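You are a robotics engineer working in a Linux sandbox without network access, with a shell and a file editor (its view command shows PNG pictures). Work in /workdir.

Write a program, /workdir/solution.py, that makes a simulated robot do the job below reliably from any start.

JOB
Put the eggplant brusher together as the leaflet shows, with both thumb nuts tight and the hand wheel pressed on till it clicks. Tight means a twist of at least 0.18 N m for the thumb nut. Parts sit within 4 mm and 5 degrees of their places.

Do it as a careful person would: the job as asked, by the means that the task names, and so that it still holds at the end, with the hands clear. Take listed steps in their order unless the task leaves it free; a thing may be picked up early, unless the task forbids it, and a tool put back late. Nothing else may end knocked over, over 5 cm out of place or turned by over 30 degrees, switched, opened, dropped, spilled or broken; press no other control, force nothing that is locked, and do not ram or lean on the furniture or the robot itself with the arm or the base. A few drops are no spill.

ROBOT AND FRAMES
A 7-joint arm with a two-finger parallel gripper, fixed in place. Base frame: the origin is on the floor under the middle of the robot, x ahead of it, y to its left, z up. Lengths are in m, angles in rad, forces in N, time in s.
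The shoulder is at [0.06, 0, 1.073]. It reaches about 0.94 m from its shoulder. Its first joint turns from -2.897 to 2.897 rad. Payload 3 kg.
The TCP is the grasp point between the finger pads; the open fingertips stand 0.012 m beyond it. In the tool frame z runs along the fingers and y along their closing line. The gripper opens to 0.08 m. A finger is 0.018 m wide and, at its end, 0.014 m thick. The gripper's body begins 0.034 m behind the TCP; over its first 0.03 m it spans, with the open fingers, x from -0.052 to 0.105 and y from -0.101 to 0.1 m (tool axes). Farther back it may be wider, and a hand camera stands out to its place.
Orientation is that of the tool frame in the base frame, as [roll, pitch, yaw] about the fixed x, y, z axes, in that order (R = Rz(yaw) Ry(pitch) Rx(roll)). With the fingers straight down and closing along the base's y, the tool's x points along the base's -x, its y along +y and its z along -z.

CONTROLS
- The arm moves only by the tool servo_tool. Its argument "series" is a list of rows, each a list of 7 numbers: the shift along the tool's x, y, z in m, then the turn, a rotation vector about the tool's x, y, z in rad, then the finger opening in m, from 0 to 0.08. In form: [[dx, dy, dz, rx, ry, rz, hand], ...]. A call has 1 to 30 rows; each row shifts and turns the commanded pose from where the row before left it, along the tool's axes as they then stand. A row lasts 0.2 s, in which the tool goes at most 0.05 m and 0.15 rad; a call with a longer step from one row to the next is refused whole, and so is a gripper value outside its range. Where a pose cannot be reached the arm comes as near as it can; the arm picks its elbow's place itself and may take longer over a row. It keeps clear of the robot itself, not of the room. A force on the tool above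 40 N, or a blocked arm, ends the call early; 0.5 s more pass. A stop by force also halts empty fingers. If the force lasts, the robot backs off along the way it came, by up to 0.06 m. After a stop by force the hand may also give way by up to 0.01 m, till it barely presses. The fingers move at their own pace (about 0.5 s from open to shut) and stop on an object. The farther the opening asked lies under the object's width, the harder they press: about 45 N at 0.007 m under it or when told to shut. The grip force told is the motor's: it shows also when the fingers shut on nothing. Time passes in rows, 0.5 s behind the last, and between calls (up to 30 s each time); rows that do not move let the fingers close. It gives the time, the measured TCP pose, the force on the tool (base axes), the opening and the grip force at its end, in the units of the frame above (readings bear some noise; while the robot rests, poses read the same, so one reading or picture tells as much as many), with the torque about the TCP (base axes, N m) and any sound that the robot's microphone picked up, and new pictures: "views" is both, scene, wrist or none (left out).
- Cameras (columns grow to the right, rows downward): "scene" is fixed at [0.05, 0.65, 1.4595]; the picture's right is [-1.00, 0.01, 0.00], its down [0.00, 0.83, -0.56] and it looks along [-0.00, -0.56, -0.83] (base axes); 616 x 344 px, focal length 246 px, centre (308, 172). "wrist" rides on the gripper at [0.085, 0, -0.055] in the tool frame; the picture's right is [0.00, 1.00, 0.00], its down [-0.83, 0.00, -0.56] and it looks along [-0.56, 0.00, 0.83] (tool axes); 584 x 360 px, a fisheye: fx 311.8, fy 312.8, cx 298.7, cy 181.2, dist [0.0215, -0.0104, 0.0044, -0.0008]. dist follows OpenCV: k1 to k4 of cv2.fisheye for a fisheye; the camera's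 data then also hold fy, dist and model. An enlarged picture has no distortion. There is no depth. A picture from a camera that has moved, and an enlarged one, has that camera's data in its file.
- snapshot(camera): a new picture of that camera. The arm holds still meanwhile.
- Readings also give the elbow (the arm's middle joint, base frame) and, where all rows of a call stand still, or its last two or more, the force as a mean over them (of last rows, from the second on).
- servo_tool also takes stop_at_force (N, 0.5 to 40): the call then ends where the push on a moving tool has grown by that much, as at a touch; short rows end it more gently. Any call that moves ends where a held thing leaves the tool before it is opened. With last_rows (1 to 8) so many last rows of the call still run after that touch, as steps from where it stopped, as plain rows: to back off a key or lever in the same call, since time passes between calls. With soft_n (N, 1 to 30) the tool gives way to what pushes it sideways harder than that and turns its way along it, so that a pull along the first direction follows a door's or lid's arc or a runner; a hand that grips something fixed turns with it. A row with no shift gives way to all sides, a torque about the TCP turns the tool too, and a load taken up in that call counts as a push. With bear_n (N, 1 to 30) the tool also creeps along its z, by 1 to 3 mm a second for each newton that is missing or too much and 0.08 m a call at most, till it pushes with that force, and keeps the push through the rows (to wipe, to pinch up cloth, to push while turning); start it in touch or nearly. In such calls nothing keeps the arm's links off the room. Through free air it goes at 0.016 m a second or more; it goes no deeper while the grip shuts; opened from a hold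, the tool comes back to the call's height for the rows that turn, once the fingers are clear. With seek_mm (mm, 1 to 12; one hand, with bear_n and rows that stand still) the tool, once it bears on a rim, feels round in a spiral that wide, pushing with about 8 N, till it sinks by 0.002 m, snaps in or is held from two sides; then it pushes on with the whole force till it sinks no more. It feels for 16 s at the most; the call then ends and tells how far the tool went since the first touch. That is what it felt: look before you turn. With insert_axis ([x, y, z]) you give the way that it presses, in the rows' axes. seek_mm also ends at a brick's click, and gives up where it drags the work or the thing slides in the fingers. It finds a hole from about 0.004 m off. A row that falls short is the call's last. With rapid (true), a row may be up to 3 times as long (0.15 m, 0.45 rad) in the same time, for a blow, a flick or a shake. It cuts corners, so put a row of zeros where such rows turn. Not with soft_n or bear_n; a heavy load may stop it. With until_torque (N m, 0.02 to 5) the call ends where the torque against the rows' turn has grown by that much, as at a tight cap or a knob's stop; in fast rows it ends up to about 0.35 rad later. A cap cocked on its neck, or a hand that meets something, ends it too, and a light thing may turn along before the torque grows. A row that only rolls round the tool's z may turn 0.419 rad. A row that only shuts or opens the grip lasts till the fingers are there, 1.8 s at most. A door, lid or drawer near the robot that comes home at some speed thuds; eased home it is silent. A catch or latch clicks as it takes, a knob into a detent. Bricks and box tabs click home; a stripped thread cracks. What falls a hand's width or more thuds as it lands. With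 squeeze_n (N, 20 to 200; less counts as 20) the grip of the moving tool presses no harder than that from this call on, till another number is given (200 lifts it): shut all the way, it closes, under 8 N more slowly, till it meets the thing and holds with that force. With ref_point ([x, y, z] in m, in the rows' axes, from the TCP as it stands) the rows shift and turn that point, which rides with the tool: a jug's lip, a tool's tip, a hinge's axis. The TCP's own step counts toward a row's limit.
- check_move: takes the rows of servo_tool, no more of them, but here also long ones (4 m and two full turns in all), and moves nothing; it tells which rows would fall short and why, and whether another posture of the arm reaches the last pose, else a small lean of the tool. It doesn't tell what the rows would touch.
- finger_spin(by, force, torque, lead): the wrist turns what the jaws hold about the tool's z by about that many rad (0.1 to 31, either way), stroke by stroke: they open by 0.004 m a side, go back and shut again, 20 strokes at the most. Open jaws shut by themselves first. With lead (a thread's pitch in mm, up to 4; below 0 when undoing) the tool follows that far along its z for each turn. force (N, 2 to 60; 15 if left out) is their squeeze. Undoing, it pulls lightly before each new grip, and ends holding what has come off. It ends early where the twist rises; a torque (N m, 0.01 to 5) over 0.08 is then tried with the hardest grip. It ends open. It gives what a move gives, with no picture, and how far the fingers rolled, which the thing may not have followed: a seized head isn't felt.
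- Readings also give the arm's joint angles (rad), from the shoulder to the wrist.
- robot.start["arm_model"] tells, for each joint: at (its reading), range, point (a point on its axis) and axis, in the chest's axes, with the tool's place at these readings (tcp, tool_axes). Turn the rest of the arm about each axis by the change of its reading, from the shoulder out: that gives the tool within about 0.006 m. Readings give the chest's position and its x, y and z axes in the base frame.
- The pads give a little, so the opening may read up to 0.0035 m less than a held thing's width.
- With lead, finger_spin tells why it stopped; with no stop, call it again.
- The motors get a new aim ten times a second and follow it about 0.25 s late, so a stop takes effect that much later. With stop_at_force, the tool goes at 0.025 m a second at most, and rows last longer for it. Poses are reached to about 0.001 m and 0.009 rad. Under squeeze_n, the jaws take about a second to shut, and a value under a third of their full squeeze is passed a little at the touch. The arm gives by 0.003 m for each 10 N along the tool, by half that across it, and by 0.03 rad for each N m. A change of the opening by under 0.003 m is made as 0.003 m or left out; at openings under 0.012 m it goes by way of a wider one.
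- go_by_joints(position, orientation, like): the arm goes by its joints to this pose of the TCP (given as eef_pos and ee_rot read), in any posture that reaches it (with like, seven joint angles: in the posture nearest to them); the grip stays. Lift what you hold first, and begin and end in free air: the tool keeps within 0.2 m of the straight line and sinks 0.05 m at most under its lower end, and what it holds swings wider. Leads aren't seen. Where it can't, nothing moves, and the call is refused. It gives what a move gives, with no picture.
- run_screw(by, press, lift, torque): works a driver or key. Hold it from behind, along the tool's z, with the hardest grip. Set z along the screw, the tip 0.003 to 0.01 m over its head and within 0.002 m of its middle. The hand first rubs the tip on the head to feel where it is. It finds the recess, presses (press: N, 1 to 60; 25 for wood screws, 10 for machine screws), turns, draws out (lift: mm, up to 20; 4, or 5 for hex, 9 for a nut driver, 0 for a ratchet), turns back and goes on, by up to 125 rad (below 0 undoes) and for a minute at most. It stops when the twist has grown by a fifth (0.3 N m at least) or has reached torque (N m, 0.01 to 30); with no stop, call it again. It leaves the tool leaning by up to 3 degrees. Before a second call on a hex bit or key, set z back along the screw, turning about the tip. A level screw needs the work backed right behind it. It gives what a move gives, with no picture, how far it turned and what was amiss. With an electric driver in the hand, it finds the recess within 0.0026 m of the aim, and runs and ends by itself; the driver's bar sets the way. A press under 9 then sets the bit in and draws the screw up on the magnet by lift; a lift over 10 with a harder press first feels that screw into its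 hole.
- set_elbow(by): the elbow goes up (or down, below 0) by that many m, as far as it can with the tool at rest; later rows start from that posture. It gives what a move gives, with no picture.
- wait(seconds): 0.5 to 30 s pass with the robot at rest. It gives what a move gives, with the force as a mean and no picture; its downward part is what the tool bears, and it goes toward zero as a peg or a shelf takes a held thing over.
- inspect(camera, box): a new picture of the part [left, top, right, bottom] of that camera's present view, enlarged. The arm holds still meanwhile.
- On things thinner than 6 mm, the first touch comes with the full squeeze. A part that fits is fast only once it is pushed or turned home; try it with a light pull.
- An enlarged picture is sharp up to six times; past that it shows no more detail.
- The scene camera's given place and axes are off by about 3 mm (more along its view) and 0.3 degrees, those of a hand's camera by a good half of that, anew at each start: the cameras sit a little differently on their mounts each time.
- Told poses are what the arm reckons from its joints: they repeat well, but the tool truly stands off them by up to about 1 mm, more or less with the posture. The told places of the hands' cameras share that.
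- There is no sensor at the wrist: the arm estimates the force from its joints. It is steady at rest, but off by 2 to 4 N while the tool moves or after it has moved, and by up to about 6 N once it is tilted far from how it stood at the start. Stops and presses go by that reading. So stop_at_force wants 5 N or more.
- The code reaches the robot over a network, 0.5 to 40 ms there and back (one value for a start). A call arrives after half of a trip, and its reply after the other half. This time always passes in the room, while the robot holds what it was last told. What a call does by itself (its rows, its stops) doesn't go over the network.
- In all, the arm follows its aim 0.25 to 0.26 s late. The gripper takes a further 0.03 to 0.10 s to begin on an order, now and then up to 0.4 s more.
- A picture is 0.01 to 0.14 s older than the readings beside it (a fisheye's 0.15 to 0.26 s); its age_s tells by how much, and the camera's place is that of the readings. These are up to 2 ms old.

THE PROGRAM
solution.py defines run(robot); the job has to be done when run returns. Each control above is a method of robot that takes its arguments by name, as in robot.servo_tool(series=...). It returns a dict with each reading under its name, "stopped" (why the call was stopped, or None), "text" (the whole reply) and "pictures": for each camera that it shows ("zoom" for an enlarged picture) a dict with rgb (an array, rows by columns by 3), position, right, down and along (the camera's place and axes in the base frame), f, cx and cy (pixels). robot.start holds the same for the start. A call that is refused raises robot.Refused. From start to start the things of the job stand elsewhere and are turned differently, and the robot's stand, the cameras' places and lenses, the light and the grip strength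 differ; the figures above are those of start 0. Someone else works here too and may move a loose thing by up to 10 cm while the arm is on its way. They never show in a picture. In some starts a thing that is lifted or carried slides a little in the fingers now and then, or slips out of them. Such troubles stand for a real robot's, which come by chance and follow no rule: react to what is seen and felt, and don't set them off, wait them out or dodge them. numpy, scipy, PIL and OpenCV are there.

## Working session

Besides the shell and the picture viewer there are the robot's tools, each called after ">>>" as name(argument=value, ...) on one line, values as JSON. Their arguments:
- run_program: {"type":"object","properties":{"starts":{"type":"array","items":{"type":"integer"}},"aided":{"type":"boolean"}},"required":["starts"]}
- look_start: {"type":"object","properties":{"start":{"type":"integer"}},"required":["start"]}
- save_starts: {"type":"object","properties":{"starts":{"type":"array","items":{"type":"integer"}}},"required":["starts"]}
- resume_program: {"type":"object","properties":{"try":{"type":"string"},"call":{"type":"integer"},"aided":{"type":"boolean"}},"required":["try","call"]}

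Start 0 reads:
clock: 0.0
eef_pos: [0.4601, 0.1958, 1.1003]
ee_rot: [-3.141, 0.0, -3.14]
force: [0.0, 0.0, 0.0]
ft_torque: [0.0, 0.0, 0.0]
finger_gap: 0.08
finger_force: 0.0
joint angles: [0.445, -0.33, 0.01, 2.347, 0.003, 1.124, 0.45]
elbow: [0.038, -0.0102, 1.399]
chest position: [-0.0001, -0.0001, 1.0732]
chest axes: [[1.0, 0.0, 0.0], [0.0, 1.0, 0.0], [0.0, 0.0, 1.0]]
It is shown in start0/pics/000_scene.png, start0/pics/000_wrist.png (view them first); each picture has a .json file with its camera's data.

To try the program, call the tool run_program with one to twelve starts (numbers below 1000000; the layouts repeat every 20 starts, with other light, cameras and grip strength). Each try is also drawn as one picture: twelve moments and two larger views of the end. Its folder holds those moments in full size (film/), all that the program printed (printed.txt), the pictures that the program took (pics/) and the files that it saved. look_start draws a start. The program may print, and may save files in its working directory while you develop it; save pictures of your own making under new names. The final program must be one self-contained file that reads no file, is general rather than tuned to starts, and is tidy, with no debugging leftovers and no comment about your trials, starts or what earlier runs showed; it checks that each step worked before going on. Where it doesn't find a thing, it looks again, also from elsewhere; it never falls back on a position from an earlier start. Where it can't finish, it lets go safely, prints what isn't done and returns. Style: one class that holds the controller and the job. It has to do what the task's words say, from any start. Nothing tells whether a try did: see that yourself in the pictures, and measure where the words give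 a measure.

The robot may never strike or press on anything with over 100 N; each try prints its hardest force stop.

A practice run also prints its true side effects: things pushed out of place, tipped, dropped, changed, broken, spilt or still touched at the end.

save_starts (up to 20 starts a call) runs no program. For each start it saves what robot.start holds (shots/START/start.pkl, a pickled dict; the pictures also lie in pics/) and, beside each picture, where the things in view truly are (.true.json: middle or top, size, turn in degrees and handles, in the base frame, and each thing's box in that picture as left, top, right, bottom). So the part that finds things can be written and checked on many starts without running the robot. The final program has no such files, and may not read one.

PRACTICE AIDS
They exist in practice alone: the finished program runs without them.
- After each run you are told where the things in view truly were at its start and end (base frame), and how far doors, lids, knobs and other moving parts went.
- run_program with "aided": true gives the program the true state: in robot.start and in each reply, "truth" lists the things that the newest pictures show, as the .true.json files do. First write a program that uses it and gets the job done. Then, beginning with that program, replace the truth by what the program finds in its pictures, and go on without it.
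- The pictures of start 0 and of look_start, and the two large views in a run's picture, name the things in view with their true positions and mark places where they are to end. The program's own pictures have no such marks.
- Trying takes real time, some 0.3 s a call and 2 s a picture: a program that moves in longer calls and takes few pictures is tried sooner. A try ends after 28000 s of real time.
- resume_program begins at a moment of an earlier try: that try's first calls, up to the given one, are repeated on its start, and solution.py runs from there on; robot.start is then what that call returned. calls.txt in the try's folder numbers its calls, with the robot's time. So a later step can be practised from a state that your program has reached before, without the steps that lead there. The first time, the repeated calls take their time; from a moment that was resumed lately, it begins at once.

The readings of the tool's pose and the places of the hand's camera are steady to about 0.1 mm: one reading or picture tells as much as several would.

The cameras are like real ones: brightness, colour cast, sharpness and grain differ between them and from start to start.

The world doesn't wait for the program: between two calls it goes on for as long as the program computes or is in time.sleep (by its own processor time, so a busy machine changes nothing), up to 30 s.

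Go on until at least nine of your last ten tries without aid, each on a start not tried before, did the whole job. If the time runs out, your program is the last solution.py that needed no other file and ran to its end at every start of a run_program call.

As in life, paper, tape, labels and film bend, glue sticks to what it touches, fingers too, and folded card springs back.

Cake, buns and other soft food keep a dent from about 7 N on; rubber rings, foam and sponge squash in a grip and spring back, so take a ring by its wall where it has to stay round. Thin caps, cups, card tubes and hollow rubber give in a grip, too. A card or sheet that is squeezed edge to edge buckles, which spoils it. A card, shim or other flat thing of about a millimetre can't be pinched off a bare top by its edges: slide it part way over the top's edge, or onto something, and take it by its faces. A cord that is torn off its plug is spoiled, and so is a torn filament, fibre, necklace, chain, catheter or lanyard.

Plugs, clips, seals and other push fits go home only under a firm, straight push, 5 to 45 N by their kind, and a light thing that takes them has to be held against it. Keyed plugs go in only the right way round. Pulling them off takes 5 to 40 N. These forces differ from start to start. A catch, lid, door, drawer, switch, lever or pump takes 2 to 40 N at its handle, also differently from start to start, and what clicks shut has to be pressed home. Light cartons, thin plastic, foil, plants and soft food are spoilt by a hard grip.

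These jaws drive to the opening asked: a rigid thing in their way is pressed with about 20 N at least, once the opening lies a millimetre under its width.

```bash
cd /workdir; ls -laR . | head -50; cat start0/pics/*.json; nproc; free -g; python3 -c "import cv2, scipy, numpy; print(cv2.__version__, scipy.__version__, numpy.__version__)"; pip list 2>/dev/null
```

```text
.:
total 16
drwxr-xr-x  4 agent agent 4096 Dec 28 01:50 .
drwxr-xr-x 22 root  root  4096 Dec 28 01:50 ..
drwxr-xr-x  2 agent agent 4096 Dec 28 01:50 pics
drwxr-xr-x  3 agent agent 4096 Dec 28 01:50 start0

./pics:
total 8
drwxr-xr-x 2 agent agent 4096 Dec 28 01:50 .
drwxr-xr-x 4 agent agent 4096 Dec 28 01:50 ..

./start0:
total 12
drwxr-xr-x 3 agent agent 4096 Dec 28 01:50 .
drwxr-xr-x 4 agent agent 4096 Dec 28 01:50 ..
drwxr-xr-x 2 agent agent 4096 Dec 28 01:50 pics

./start0/pics:
total 720
drwxr-xr-x 2 agent agent   4096 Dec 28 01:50 .
drwxr-xr-x 3 agent agent   4096 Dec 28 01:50 ..
-rw-r--r-- 1 agent agent    190 Jan  1  1970 000_scene.json
-rw-r--r-- 1 agent agent 383915 Jan  1  1970 000_scene.png
-rw-r--r-- 1 agent agent    271 Jan  1  1970 000_wrist.json
-rw-r--r-- 1 agent agent 335603 Jan  1  1970 000_wrist.png
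{"position": [0.05, 0.65, 1.4595], "right": [-1.0, 0.0056, 0.0], "down": [0.0046, 0.8296, -0.5583], "along": [-0.0031, -0.5583, -0.8296], "f": 246.5, "cx": 308.0, "cy": 172.0, "age_s": 0.05}{"position": [0.3752, 0.1959, 1.1558], "right": [-0.0017, 1.0, -0.0006], "down": [0.8265, 0.0017, 0.5629], "along": [0.5629, 0.0005, -0.8265], "f": 311.8, "cx": 298.7, "cy": 181.2, "fy": 312.8, "dist": [0.0215, -0.0104, 0.0044, -0.0008], "model": "fisheye", "age_s": 0.2}2
               total        used        free      shared  buff/cache   available
Mem:               3           0           3           0           0           3
Swap:              0           0           0
4.12.0 1.16.1 2.3.5
```

View /workdir/start0/pics/000_scene.png

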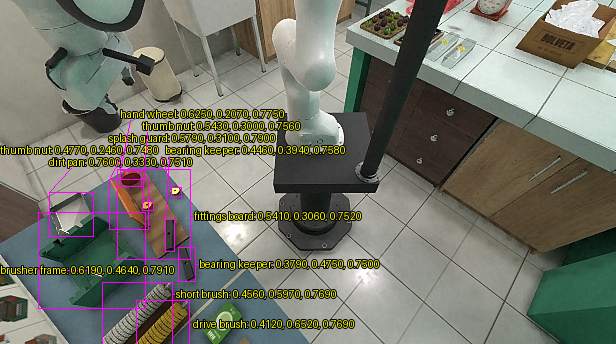

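View /workdir/start0/pics/000_wrist.png

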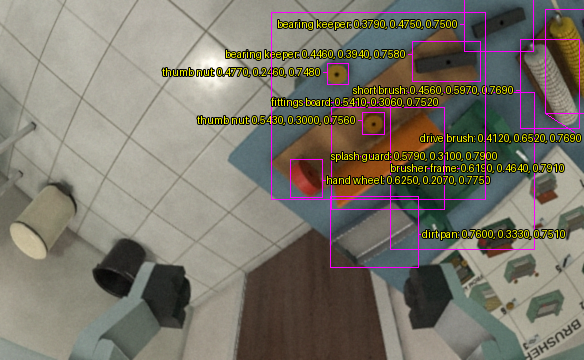

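>>> save_starts(starts=[0,1,2,3,4,5,6,7,8,9,10,11,12,13,14,15,16,17,18,19])

```text
shots/0: start.pkl, pics/000_scene.true.json, pics/000_wrist.true.json
shots/1: start.pkl, pics/000_scene.true.json, pics/000_wrist.true.json
shots/2: start.pkl, pics/000_scene.true.json, pics/000_wrist.true.json
shots/3: start.pkl, pics/000_scene.true.json, pics/000_wrist.true.json
shots/4: start.pkl, pics/000_scene.true.json, pics/000_wrist.true.json
shots/5: start.pkl, pics/000_scene.true.json, pics/000_wrist.true.json
shots/6: start.pkl, pics/000_scene.true.json, pics/000_wrist.true.json
shots/7: start.pkl, pics/000_scene.true.json, pics/000_wrist.true.json
shots/8: start.pkl, pics/000_scene.true.json, pics/000_wrist.true.json
shots/9: start.pkl, pics/000_scene.true.json, pics/000_wrist.true.json
shots/10: start.pkl, pics/000_scene.true.json, pics/000_wrist.true.json
shots/11: start.pkl, pics/000_scene.true.json, pics/000_wrist.true.json
shots/12: start.pkl, pics/000_scene.true.json, pics/000_wrist.true.json
shots/13: start.pkl, pics/000_scene.true.json, pics/000_wrist.true.json
shots/14: start.pkl, pics/000_scene.true.json, pics/000_wrist.true.json
shots/15: start.pkl, pics/000_scene.true.json, pics/000_wrist.true.json
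shots/16: start.pkl, pics/000_scene.true.json, pics/000_wrist.true.json
shots/17: start.pkl, pics/000_scene.true.json, pics/000_wrist.true.json
shots/18: start.pkl, pics/000_scene.true.json, pics/000_wrist.true.json
shots/19: start.pkl, pics/000_scene.true.json, pics/000_wrist.true.json
```

>>> look_start(start=1)

```text
clock: 0.0
eef_pos: [0.1737, 0.4503, 1.0317]
ee_rot: [-3.14, 0.0, -3.142]
force: [0.0, 0.0, 0.0]
ft_torque: [0.0, 0.0, 0.0]
finger_gap: 0.08
finger_force: 0.1
joint angles: [1.309, -0.201, 0.014, 2.403, 0.003, 0.941, 1.321]
elbow: [0.0641, 0.0179, 1.3987]
chest position: [0.0001, 0.0, 1.0731]
chest axes: [[1.0, 0.0, 0.0], [0.0, 1.0, 0.0], [0.0, 0.0, 1.0]]
pictures: runs/002_start1/pics/000_scene.png, runs/002_start1/pics/000_wrist.png
```

```bash
cd /workdir; ls -R shots/0; python3 -c "
import pickle,json
d=pickle.load(open('shots/0/start.pkl','rb'))
for k,v in d.items():
    if k!='pictures': print(k,v)
for k,v in d['pictures'].items(): print(k,{a:b for a,b in v.items() if a!='rgb'})
for c in ['scene','wrist']:
    t=json.load(open('shots/0/pics/000_%s.true.json'%c))
    print(json.dumps(t) if not isinstance(t,list) else '\n'.join(json.dumps(x) for x in t))
"
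```

```text
shots/0:
pics
start.pkl

shots/0/pics:
000_scene.json
000_scene.png
000_scene.true.json
000_wrist.json
000_wrist.png
000_wrist.true.json
stopped None
text clock: 0.0
eef_pos: [0.4601, 0.1958, 1.1003]
ee_rot: [-3.141, 0.0, -3.14]
force: [0.0, 0.0, 0.0]
ft_torque: [0.0, 0.0, 0.0]
finger_gap: 0.08
finger_force: 0.0
joint angles: [0.445, -0.33, 0.01, 2.347, 0.003, 1.124, 0.45]
elbow: [0.038, -0.0102, 1.399]
chest position: [-0.0001, -0.0001, 1.0732]
chest axes: [[1.0, 0.0, 0.0], [0.0, 1.0, 0.0], [0.0, 0.0, 1.0]]
clock 0.0
eef_pos [0.4601, 0.1958, 1.1003]
ee_rot [-3.141, 0.0, -3.14]
force [0.0, 0.0, 0.0]
ft_torque [0.0, 0.0, 0.0]
finger_gap 0.08
finger_force 0.0
joint angles [0.445, -0.33, 0.01, 2.347, 0.003, 1.124, 0.45]
elbow [0.038, -0.0102, 1.399]
chest position [-0.0001, -0.0001, 1.0732]
chest axes [[1.0, 0.0, 0.0], [0.0, 1.0, 0.0], [0.0, 0.0, 1.0]]
arm_model {'at': [0.44488, -0.33039, 0.0096, 2.34799, 0.00332, 1.12382, 0.45099], 'range': [[-2.86234, 2.86234], [-1.72788, 1.72788], [-2.86234, 2.86234], [0.10472, 3.03687], [-2.86234, 2.86234], [-0.57596, 3.12414], [-3.64774, 2.07694]], 'point': [[0.06, 0.0, 0.0], [0.06, 0.0, 0.0], [-0.0326, -0.0441, 0.2989], [0.0375, -0.0098, 0.3257], [0.3809, 0.1574, 0.2342], [0.3809, 0.1574, 0.2342], [0.4601, 0.1959, 0.1272]], 'axis': [[0.0, 0.0, 1.0], [-0.4303, 0.9027, 0.0], [-0.2929, -0.1396, 0.9459], [-0.4386, 0.8987, -0.0031], [0.8111, 0.3943, -0.432], [-0.4373, 0.8993, -0.0002], [0.0004, -0.0001, -1.0]], 'slides': [False, False, False, False, False, False, False], 'tcp': [0.4601, 0.1959, 0.0272], 'tool_axes': [[-1.0, -0.0016, -0.0004], [-0.0016, 1.0, -0.0001], [0.0004, -0.0001, -1.0]]}
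scene {'position': array([0.05  , 0.65  , 1.4595]), 'right': array([-1.    ,  0.0056,  0.    ]), 'down': array([ 0.0046,  0.8296, -0.5583]), 'along': array([-0.0031, -0.5583, -0.8296]), 'f': 246.5, 'cx': 308.0, 'cy': 172.0, 'age_s': 0.05}
wrist {'position': array([0.3752, 0.1959, 1.1558]), 'right': array([-1.7e-03,  1.0e+00, -6.0e-04]), 'down': array([0.8265, 0.0017, 0.5629]), 'along': array([ 5.629e-01,  5.000e-04, -8.265e-01]), 'f': 311.8, 'cx': 298.7, 'cy': 181.2, 'fy': 312.8, 'dist': array([ 0.0215, -0.0104,  0.0044, -0.0008]), 'model': 'fisheye', 'age_s': 0.2}
{"time_s": 0.0, "things": [{"name": "brusher frame", "centre": [0.619, 0.464, 0.791], "size": [0.192, 0.14, 0.102], "yaw": -39.0, "tilt": 0, "foot_top_z": [0.74, 0.842], "box": [38, 212, 145, 308]}, {"name": "dirt pan", "centre": [0.76, 0.333, 0.751], "size": [0.141, 0.089, 0.022], "yaw": -47.0, "tilt": 0, "foot_top_z": [0.74, 0.762], "box": [49, 192, 93, 236]}, {"name": "drive brush", "centre": [0.412, 0.652, 0.769], "size": [0.042, 0.042, 0.214], "yaw": -38.0, "tilt": 90, "foot_top_z": [0.747, 0.791], "box": [136, 300, 189, 344]}, {"name": "short brush", "centre": [0.456, 0.597, 0.769], "size": [0.042, 0.042, 0.183], "yaw": -38.0, "tilt": 90, "foot_top_z": [0.747, 0.791], "box": [102, 282, 172, 344]}, {"name": "bearing keeper", "centre": [0.379, 0.475, 0.75], "size": [0.018, 0.09, 0.02], "yaw": -150.0, "tilt": 0, "foot_top_z": [0.74, 0.76], "box": [178, 247, 195, 281]}, {"name": "bearing keeper", "centre": [0.446, 0.394, 0.758], "size": [0.018, 0.09, 0.02], "yaw": 15.0, "tilt": 0, "foot_top_z": [0.748, 0.768], "box": [165, 219, 174, 251]}, {"name": "splash guard", "centre": [0.579, 0.31, 0.79], "size": [0.166, 0.005, 0.085], "yaw": -48.0, "tilt": 0, "foot_top_z": [0.748, 0.833], "box": [109, 179, 148, 229]},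 {"name": "thumb nut", "centre": [0.477, 0.246, 0.748], "size": [0.027, 0.027, 0.016], "yaw": 149.0, "tilt": 0, "foot_top_z": [0.74, 0.756], "box": [171, 187, 181, 196]}, {"name": "thumb nut", "centre": [0.543, 0.3, 0.756], "size": [0.027, 0.027, 0.016], "yaw": -164.0, "tilt": 0, "foot_top_z": [0.748, 0.764], "box": [142, 201, 153, 210]}, {"name": "hand wheel", "centre": [0.625, 0.207, 0.775], "size": [0.054, 0.054, 0.019], "yaw": -138.0, "tilt": 90, "foot_top_z": [0.747, 0.803], "box": [120, 170, 141, 186]}, {"name": "fittings board", "centre": [0.541, 0.306, 0.752], "size": [0.33, 0.094, 0.024], "yaw": -48.0, "tilt": 0, "foot_top_z": [0.74, 0.764], "box": [117, 169, 190, 259]}]}
{"time_s": 0.0, "things": [{"name": "brusher frame", "centre": [0.619, 0.464, 0.791], "size": [0.192, 0.14, 0.102], "yaw": -39.0, "tilt": 0, "foot_top_z": [0.74, 0.842], "box": [390, 92, 534, 249]}, {"name": "dirt pan", "centre": [0.76, 0.333, 0.751], "size": [0.141, 0.089, 0.022], "yaw": -47.0, "tilt": 0, "foot_top_z": [0.74, 0.762], "box": [330, 196, 418, 267]}, {"name": "drive brush", "centre": [0.412, 0.652, 0.769], "size": [0.042, 0.042, 0.214], "yaw": -38.0, "tilt": 90, "foot_top_z": [0.747, 0.791], "box": [545, 9, 604, 113]}, {"name": "short brush", "centre": [0.456, 0.597, 0.769], "size": [0.042, 0.042, 0.183], "yaw": -38.0, "tilt": 90, "foot_top_z": [0.747, 0.791], "box": [520, 39, 579, 128]}, {"name": "bearing keeper", "centre": [0.379, 0.475, 0.75], "size": [0.018, 0.09, 0.02], "yaw": -150.0, "tilt": 0, "foot_top_z": [0.74, 0.76], "box": [464, -7, 533, 51]}, {"name": "bearing keeper", "centre": [0.446, 0.394, 0.758], "size": [0.018, 0.09, 0.02], "yaw": 15.0, "tilt": 0, "foot_top_z": [0.748, 0.768], "box": [412, 41, 480, 81]}, {"name": "splash guard", "centre": [0.579, 0.31, 0.79], "size":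 [0.166, 0.005, 0.085], "yaw": -48.0, "tilt": 0, "foot_top_z": [0.748, 0.833], "box": [331, 107, 444, 209]}, {"name": "thumb nut", "centre": [0.477, 0.246, 0.748], "size": [0.027, 0.027, 0.016], "yaw": 149.0, "tilt": 0, "foot_top_z": [0.74, 0.756], "box": [327, 63, 348, 84]}, {"name": "thumb nut", "centre": [0.543, 0.3, 0.756], "size": [0.027, 0.027, 0.016], "yaw": -164.0, "tilt": 0, "foot_top_z": [0.748, 0.764], "box": [362, 112, 384, 134]}, {"name": "hand wheel", "centre": [0.625, 0.207, 0.775], "size": [0.054, 0.054, 0.019], "yaw": -138.0, "tilt": 90, "foot_top_z": [0.747, 0.803], "box": [290, 159, 322, 197]}, {"name": "fittings board", "centre": [0.541, 0.306, 0.752], "size": [0.33, 0.094, 0.024], "yaw": -48.0, "tilt": 0, "foot_top_z": [0.74, 0.764], "box": [271, 12, 485, 199]}]}
```

View /workdir/runs/002_start1/pics/000_scene.png

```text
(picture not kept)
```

View /workdir/runs/002_start1/pics/000_wrist.png

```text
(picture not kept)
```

```bash
cd /workdir; mkdir -p dev v; cat > dev/sheet.py <<'E'
import pickle,json,numpy as np,cv2
for g in range(4):
    rows=[]
    for s in range(g*5,g*5+5):
        d=pickle.load(open(f'shots/{s}/start.pkl','rb'))
        a=d['pictures']['scene']['rgb'];b=d['pictures']['wrist']['rgb']
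        c=np.zeros((360,1210,3),np.uint8);c[:a.shape[0],:a.shape[1]]=a;c[:b.shape[0],620:620+b.shape[1]]=b
        c=np.ascontiguousarray(c[:,:,::-1]);cv2.putText(c,str(s),(5,25),0,1,(0,0,255),2)
        rows.append(c)
    cv2.imwrite(f'v/sheet{g}.png',np.vstack(rows))
for s in range(20):
    d=pickle.load(open(f'shots/{s}/start.pkl','rb'))
    print('START',s,d['eef_pos'],d['ee_rot'],d['chest position'],d['pictures']['scene']['position'],d['pictures']['scene']['along'],d['pictures']['scene']['f'],d['pictures']['scene']['rgb'].shape,d['pictures']['wrist']['rgb'].shape, d['pictures']['wrist']['f'])
    T={}
    for c in ['scene','wrist']:
        for t in json.load(open(f'shots/{s}/pics/000_{c}.true.json'))['things']:
            T[(t['name'],tuple(t['centre']))]=t
    if s<4:
      for t in T.values():
        if 'mailer' in t['name']: continue
        print('   ',t['name'],t['centre'],t['size'],t['yaw'],t['tilt'],t['foot_top_z'])
E
python3 dev/sheet.py
```

```text
START 0 [0.4601, 0.1958, 1.1003] [-3.141, 0.0, -3.14] [-0.0001, -0.0001, 1.0732] [0.05   0.65   1.4595] [-0.0031 -0.5583 -0.8296] 246.5 (344, 616, 3) (360, 584, 3) 311.8
    brusher frame [0.619, 0.464, 0.791] [0.192, 0.14, 0.102] -39.0 0 [0.74, 0.842]
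    dirt pan [0.76, 0.333, 0.751] [0.141, 0.089, 0.022] -47.0 0 [0.74, 0.762]
    drive brush [0.412, 0.652, 0.769] [0.042, 0.042, 0.214] -38.0 90 [0.747, 0.791]
    short brush [0.456, 0.597, 0.769] [0.042, 0.042, 0.183] -38.0 90 [0.747, 0.791]
    bearing keeper [0.379, 0.475, 0.75] [0.018, 0.09, 0.02] -150.0 0 [0.74, 0.76]
    bearing keeper [0.446, 0.394, 0.758] [0.018, 0.09, 0.02] 15.0 0 [0.748, 0.768]
    splash guard [0.579, 0.31, 0.79] [0.166, 0.005, 0.085] -48.0 0 [0.748, 0.833]
    thumb nut [0.477, 0.246, 0.748] [0.027, 0.027, 0.016] 149.0 0 [0.74, 0.756]
    thumb nut [0.543, 0.3, 0.756] [0.027, 0.027, 0.016] -164.0 0 [0.748, 0.764]
    hand wheel [0.625, 0.207, 0.775] [0.054, 0.054, 0.019] -138.0 90 [0.747, 0.803]
    fittings board [0.541, 0.306, 0.752] [0.33, 0.094, 0.024] -48.0 0 [0.74, 0.764]
START 1 [0.1737, 0.4503, 1.0317] [-3.14, 0.0, -3.142] [0.0001, 0.0, 1.0731] [0.22   0.65   1.4594] [ 0.0278 -0.1375 -0.9901] 225.1 (344, 616, 3) (360, 584, 3) 311.8
    brusher frame [0.695, 0.426, 0.791] [0.192, 0.14, 0.102] -53.0 0 [0.74, 0.842]
    dirt pan [0.835, 0.281, 0.751] [0.141, 0.089, 0.022] 63.0 0 [0.74, 0.762]
    drive brush [0.504, 0.562, 0.769] [0.042, 0.042, 0.214] -62.0 90 [0.747, 0.791]
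    short brush [0.522, 0.495, 0.769] [0.042, 0.042, 0.183] -62.0 90 [0.747, 0.791]
    bearing keeper [0.527, 0.335, 0.758] [0.018, 0.09, 0.02] 144.0 0 [0.748, 0.768]
    bearing keeper [0.432, 0.401, 0.75] [0.018, 0.09, 0.02] -135.0 0 [0.74, 0.76]
    splash guard [0.678, 0.234, 0.79] [0.166, 0.005, 0.085] -42.0 0 [0.748, 0.833]
    thumb nut [0.529, 0.191, 0.748] [0.027, 0.027, 0.016] 116.0 0 [0.74, 0.756]
    thumb nut [0.618, 0.225, 0.756] [0.027, 0.027, 0.016] 143.0 0 [0.748, 0.764]
    hand wheel [0.736, 0.137, 0.775] [0.054, 0.054, 0.019] -132.0 90 [0.747, 0.803]
    seed packet [0.326, 0.544, 0.749] [0.052, 0.08, 0.018] -41.0 0 [0.74, 0.758]
START 2 [0.2478, 0.4086, 1.0581] [-3.142, 0.0, 3.141] [0.0002, -0.0001, 1.073] [0.4    0.65   1.4595] [-0.1918 -0.2927 -0.9368] 214.8 (344, 616, 3) (360, 584, 3) 311.8
    brusher frame [0.538, 0.329, 0.791] [0.192, 0.14, 0.102] -42.0 0 [0.74, 0.842]
    dirt pan [0.682, 0.2, 0.751] [0.141, 0.089, 0.022] 22.0 0 [0.74, 0.762]
    drive brush [0.335, 0.477, 0.769] [0.042, 0.042, 0.214] -45.0 90 [0.747, 0.791]
    short brush [0.372, 0.418, 0.769] [0.042, 0.042, 0.183] -45.0 90 [0.747, 0.791]
    bearing keeper [0.258, 0.328, 0.75] [0.018, 0.09, 0.02] -133.0 0 [0.74, 0.76]
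    bearing keeper [0.464, 0.247, 0.75] [0.018, 0.09, 0.02] -130.0 0 [0.74, 0.76]
    splash guard [0.499, 0.16, 0.79] [0.166, 0.005, 0.085] -45.0 0 [0.748, 0.833]
    thumb nut [0.355, 0.151, 0.748] [0.027, 0.027, 0.016] 43.0 0 [0.74, 0.756]
    thumb nut [0.585, 0.006, 0.748] [0.027, 0.027, 0.016] 81.0 0 [0.74, 0.756]
    hand wheel [0.551, 0.059, 0.775] [0.054, 0.054, 0.019] -135.0 90 [0.747, 0.803]
    seed packet [0.185, 0.473, 0.749] [0.052, 0.08, 0.018] -41.0 0 [0.74, 0.758]
    roller rest [0.347, 0.442, 0.747] [0.116, 0.15, 0.013] -45.0 0 [0.74, 0.753]
    seed packet [0.276, 0.565, 0.749] [0.052, 0.08, 0.018] -48.0 0 [0.74, 0.758]
START 3 [0.4526, 0.2434, 1.0687] [3.141, 0.0, -3.142] [0.0001, -0.0001, 1.0729] [0.05   0.65   1.2999] [ 0.8226  0.1897 -0.5361] 184.4 (344, 616, 3) (360, 584, 3) 311.8
    brusher frame [0.619, 0.47, 0.791] [0.192, 0.14, 0.102] -138.0 0 [0.74, 0.842]
    dirt pan [0.733, 0.365, 0.751] [0.141, 0.089, 0.022] -132.0 0 [0.74, 0.762]
    drive brush [0.402, 0.678, 0.769] [0.042, 0.042, 0.214] -33.0 90 [0.747, 0.791]
    short brush [0.45, 0.628, 0.769] [0.042, 0.042, 0.183] -33.0 90 [0.747, 0.791]
    bearing keeper [0.392, 0.426, 0.758] [0.018, 0.09, 0.02] -20.0 0 [0.748, 0.768]
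    bearing keeper [0.331, 0.531, 0.75] [0.018, 0.09, 0.02] 30.0 0 [0.74, 0.76]
    splash guard [0.533, 0.338, 0.79] [0.166, 0.005, 0.085] -49.0 0 [0.748, 0.833]
    thumb nut [0.562, 0.568, 0.748] [0.027, 0.027, 0.016] -136.0 0 [0.74, 0.756]
    thumb nut [0.51, 0.249, 0.756] [0.027, 0.027, 0.016] -177.0 0 [0.748, 0.764]
    hand wheel [0.578, 0.234, 0.775] [0.054, 0.054, 0.019] -139.0 90 [0.747, 0.803]
    fittings board [0.495, 0.334, 0.752] [0.33, 0.094, 0.024] -49.0 0 [0.74, 0.764]
START 4 [0.4313, 0.2227, 1.0326] [-3.141, 0.002, 3.141] [0.0, 0.0001, 1.073] [0.22   0.65   1.2995] [ 0.7636 -0.1207 -0.6343] 200.6 (344, 616, 3) (360, 584, 3) 311.8
START 5 [0.3707, 0.3133, 1.0377] [-3.142, 0.0, 3.141] [-0.0001, 0.0001, 1.073] [0.4    0.65   1.4595] [ 0.0276 -0.2775 -0.9603] 255.1 (344, 616, 3) (360, 584, 3) 311.8
START 6 [0.0194, -0.4262, 1.0863] [-3.141, 0.0, 3.142] [-0.0001, 0.0, 1.0731] [ 0.05   -0.5     1.4595] [ 0.3178 -0.4626 -0.8277] 184.4 (344, 616, 3) (360, 584, 3) 311.8
START 7 [0.4524, 0.108, 1.0077] [-3.142, 0.0, -3.142] [-0.0, 0.0001, 1.0731] [ 0.4    -0.65    1.4595] [ 0.3006  0.743  -0.598 ] 228.3 (344, 616, 3) (360, 584, 3) 311.8
START 8 [0.0564, 0.5327, 1.0388] [-3.141, 0.002, -3.133] [-0.0002, 0.0001, 1.0729] [0.22   0.65   1.4595] [ 0.1571 -0.1968 -0.9678] 235.5 (344, 616, 3) (360, 584, 3) 311.8
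START 9 [0.1634, 0.4029, 1.1047] [-3.14, -0.002, 3.14] [-0.0001, -0.0001, 1.0731] [0.22 0.5  1.46] [ 0.0189 -0.0306 -0.9994] 262.6 (344, 616, 3) (360, 584, 3) 311.8
START 10 [0.4639, -0.0966, 1.0368] [-3.142, 0.0, -3.142] [-0.0001, -0.0001, 1.073] [0.22 0.5  1.46] [-0.1399 -0.5168 -0.8446] 212.9 (344, 616, 3) (360, 584, 3) 311.8
START 11 [0.4445, -0.0394, 1.0328] [3.142, 0.0, 3.141] [0.0001, 0.0002, 1.0731] [0.22   0.5    1.2995] [ 0.3124 -0.6449 -0.6975] 184.4 (344, 616, 3) (360, 584, 3) 311.8
START 12 [0.3816, -0.062, 1.0844] [3.141, -0.002, -3.141] [-0.0, 0.0002, 1.0729] [0.22   0.5    1.2995] [ 0.7842 -0.0633 -0.6172] 184.4 (344, 616, 3) (360, 584, 3) 311.8
START 13 [0.0597, 0.5394, 1.051] [3.14, 0.0, -3.141] [0.0, -0.0, 1.073] [0.05   0.65   1.2995] [ 0.3199 -0.3832 -0.8665] 226.4 (344, 616, 3) (360, 584, 3) 311.8
START 14 [0.4853, 0.0092, 1.032] [3.142, -0.002, 3.14] [0.0, 0.0, 1.0729] [0.05 0.5  1.46] [ 0.4907 -0.2841 -0.8237] 231.8 (344, 616, 3) (360, 584, 3) 311.8
START 15 [0.3853, 0.0915, 1.0555] [3.142, 0.0, -3.14] [-0.0, 0.0003, 1.073] [0.4    0.65   1.2995] [-0.4091 -0.5254 -0.746 ] 184.4 (344, 616, 3) (360, 584, 3) 311.8
START 16 [0.1248, 0.4, 1.0944] [3.14, 0.0, 3.14] [-0.0001, 0.0, 1.0728] [0.05   0.65   1.4595] [ 0.4055 -0.382  -0.8305] 223.5 (344, 616, 3) (360, 584, 3) 311.8
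START 17 [0.4687, 0.2848, 1.0926] [3.142, 0.0, -3.142] [0.0, -0.0, 1.0732] [0.22   0.5    1.4595] [ 0.6582  0.0162 -0.7527] 197.8 (344, 616, 3) (360, 584, 3) 311.8
START 18 [0.4012, -0.1206, 1.0089] [3.141, 0.0, -3.141] [0.0002, -0.0002, 1.0732] [0.22   0.65   1.2995] [ 0.7492 -0.3473 -0.5641] 205.9 (344, 616, 3) (360, 584, 3) 311.8
START 19 [0.4942, -0.2295, 1.0945] [3.14, -0.002, 3.141] [-0.0, 0.0, 1.0728] [ 0.22   -0.65    1.4595] [ 0.7988  0.2281 -0.5567] 239.1 (344, 616, 3) (360, 584, 3) 311.8
```

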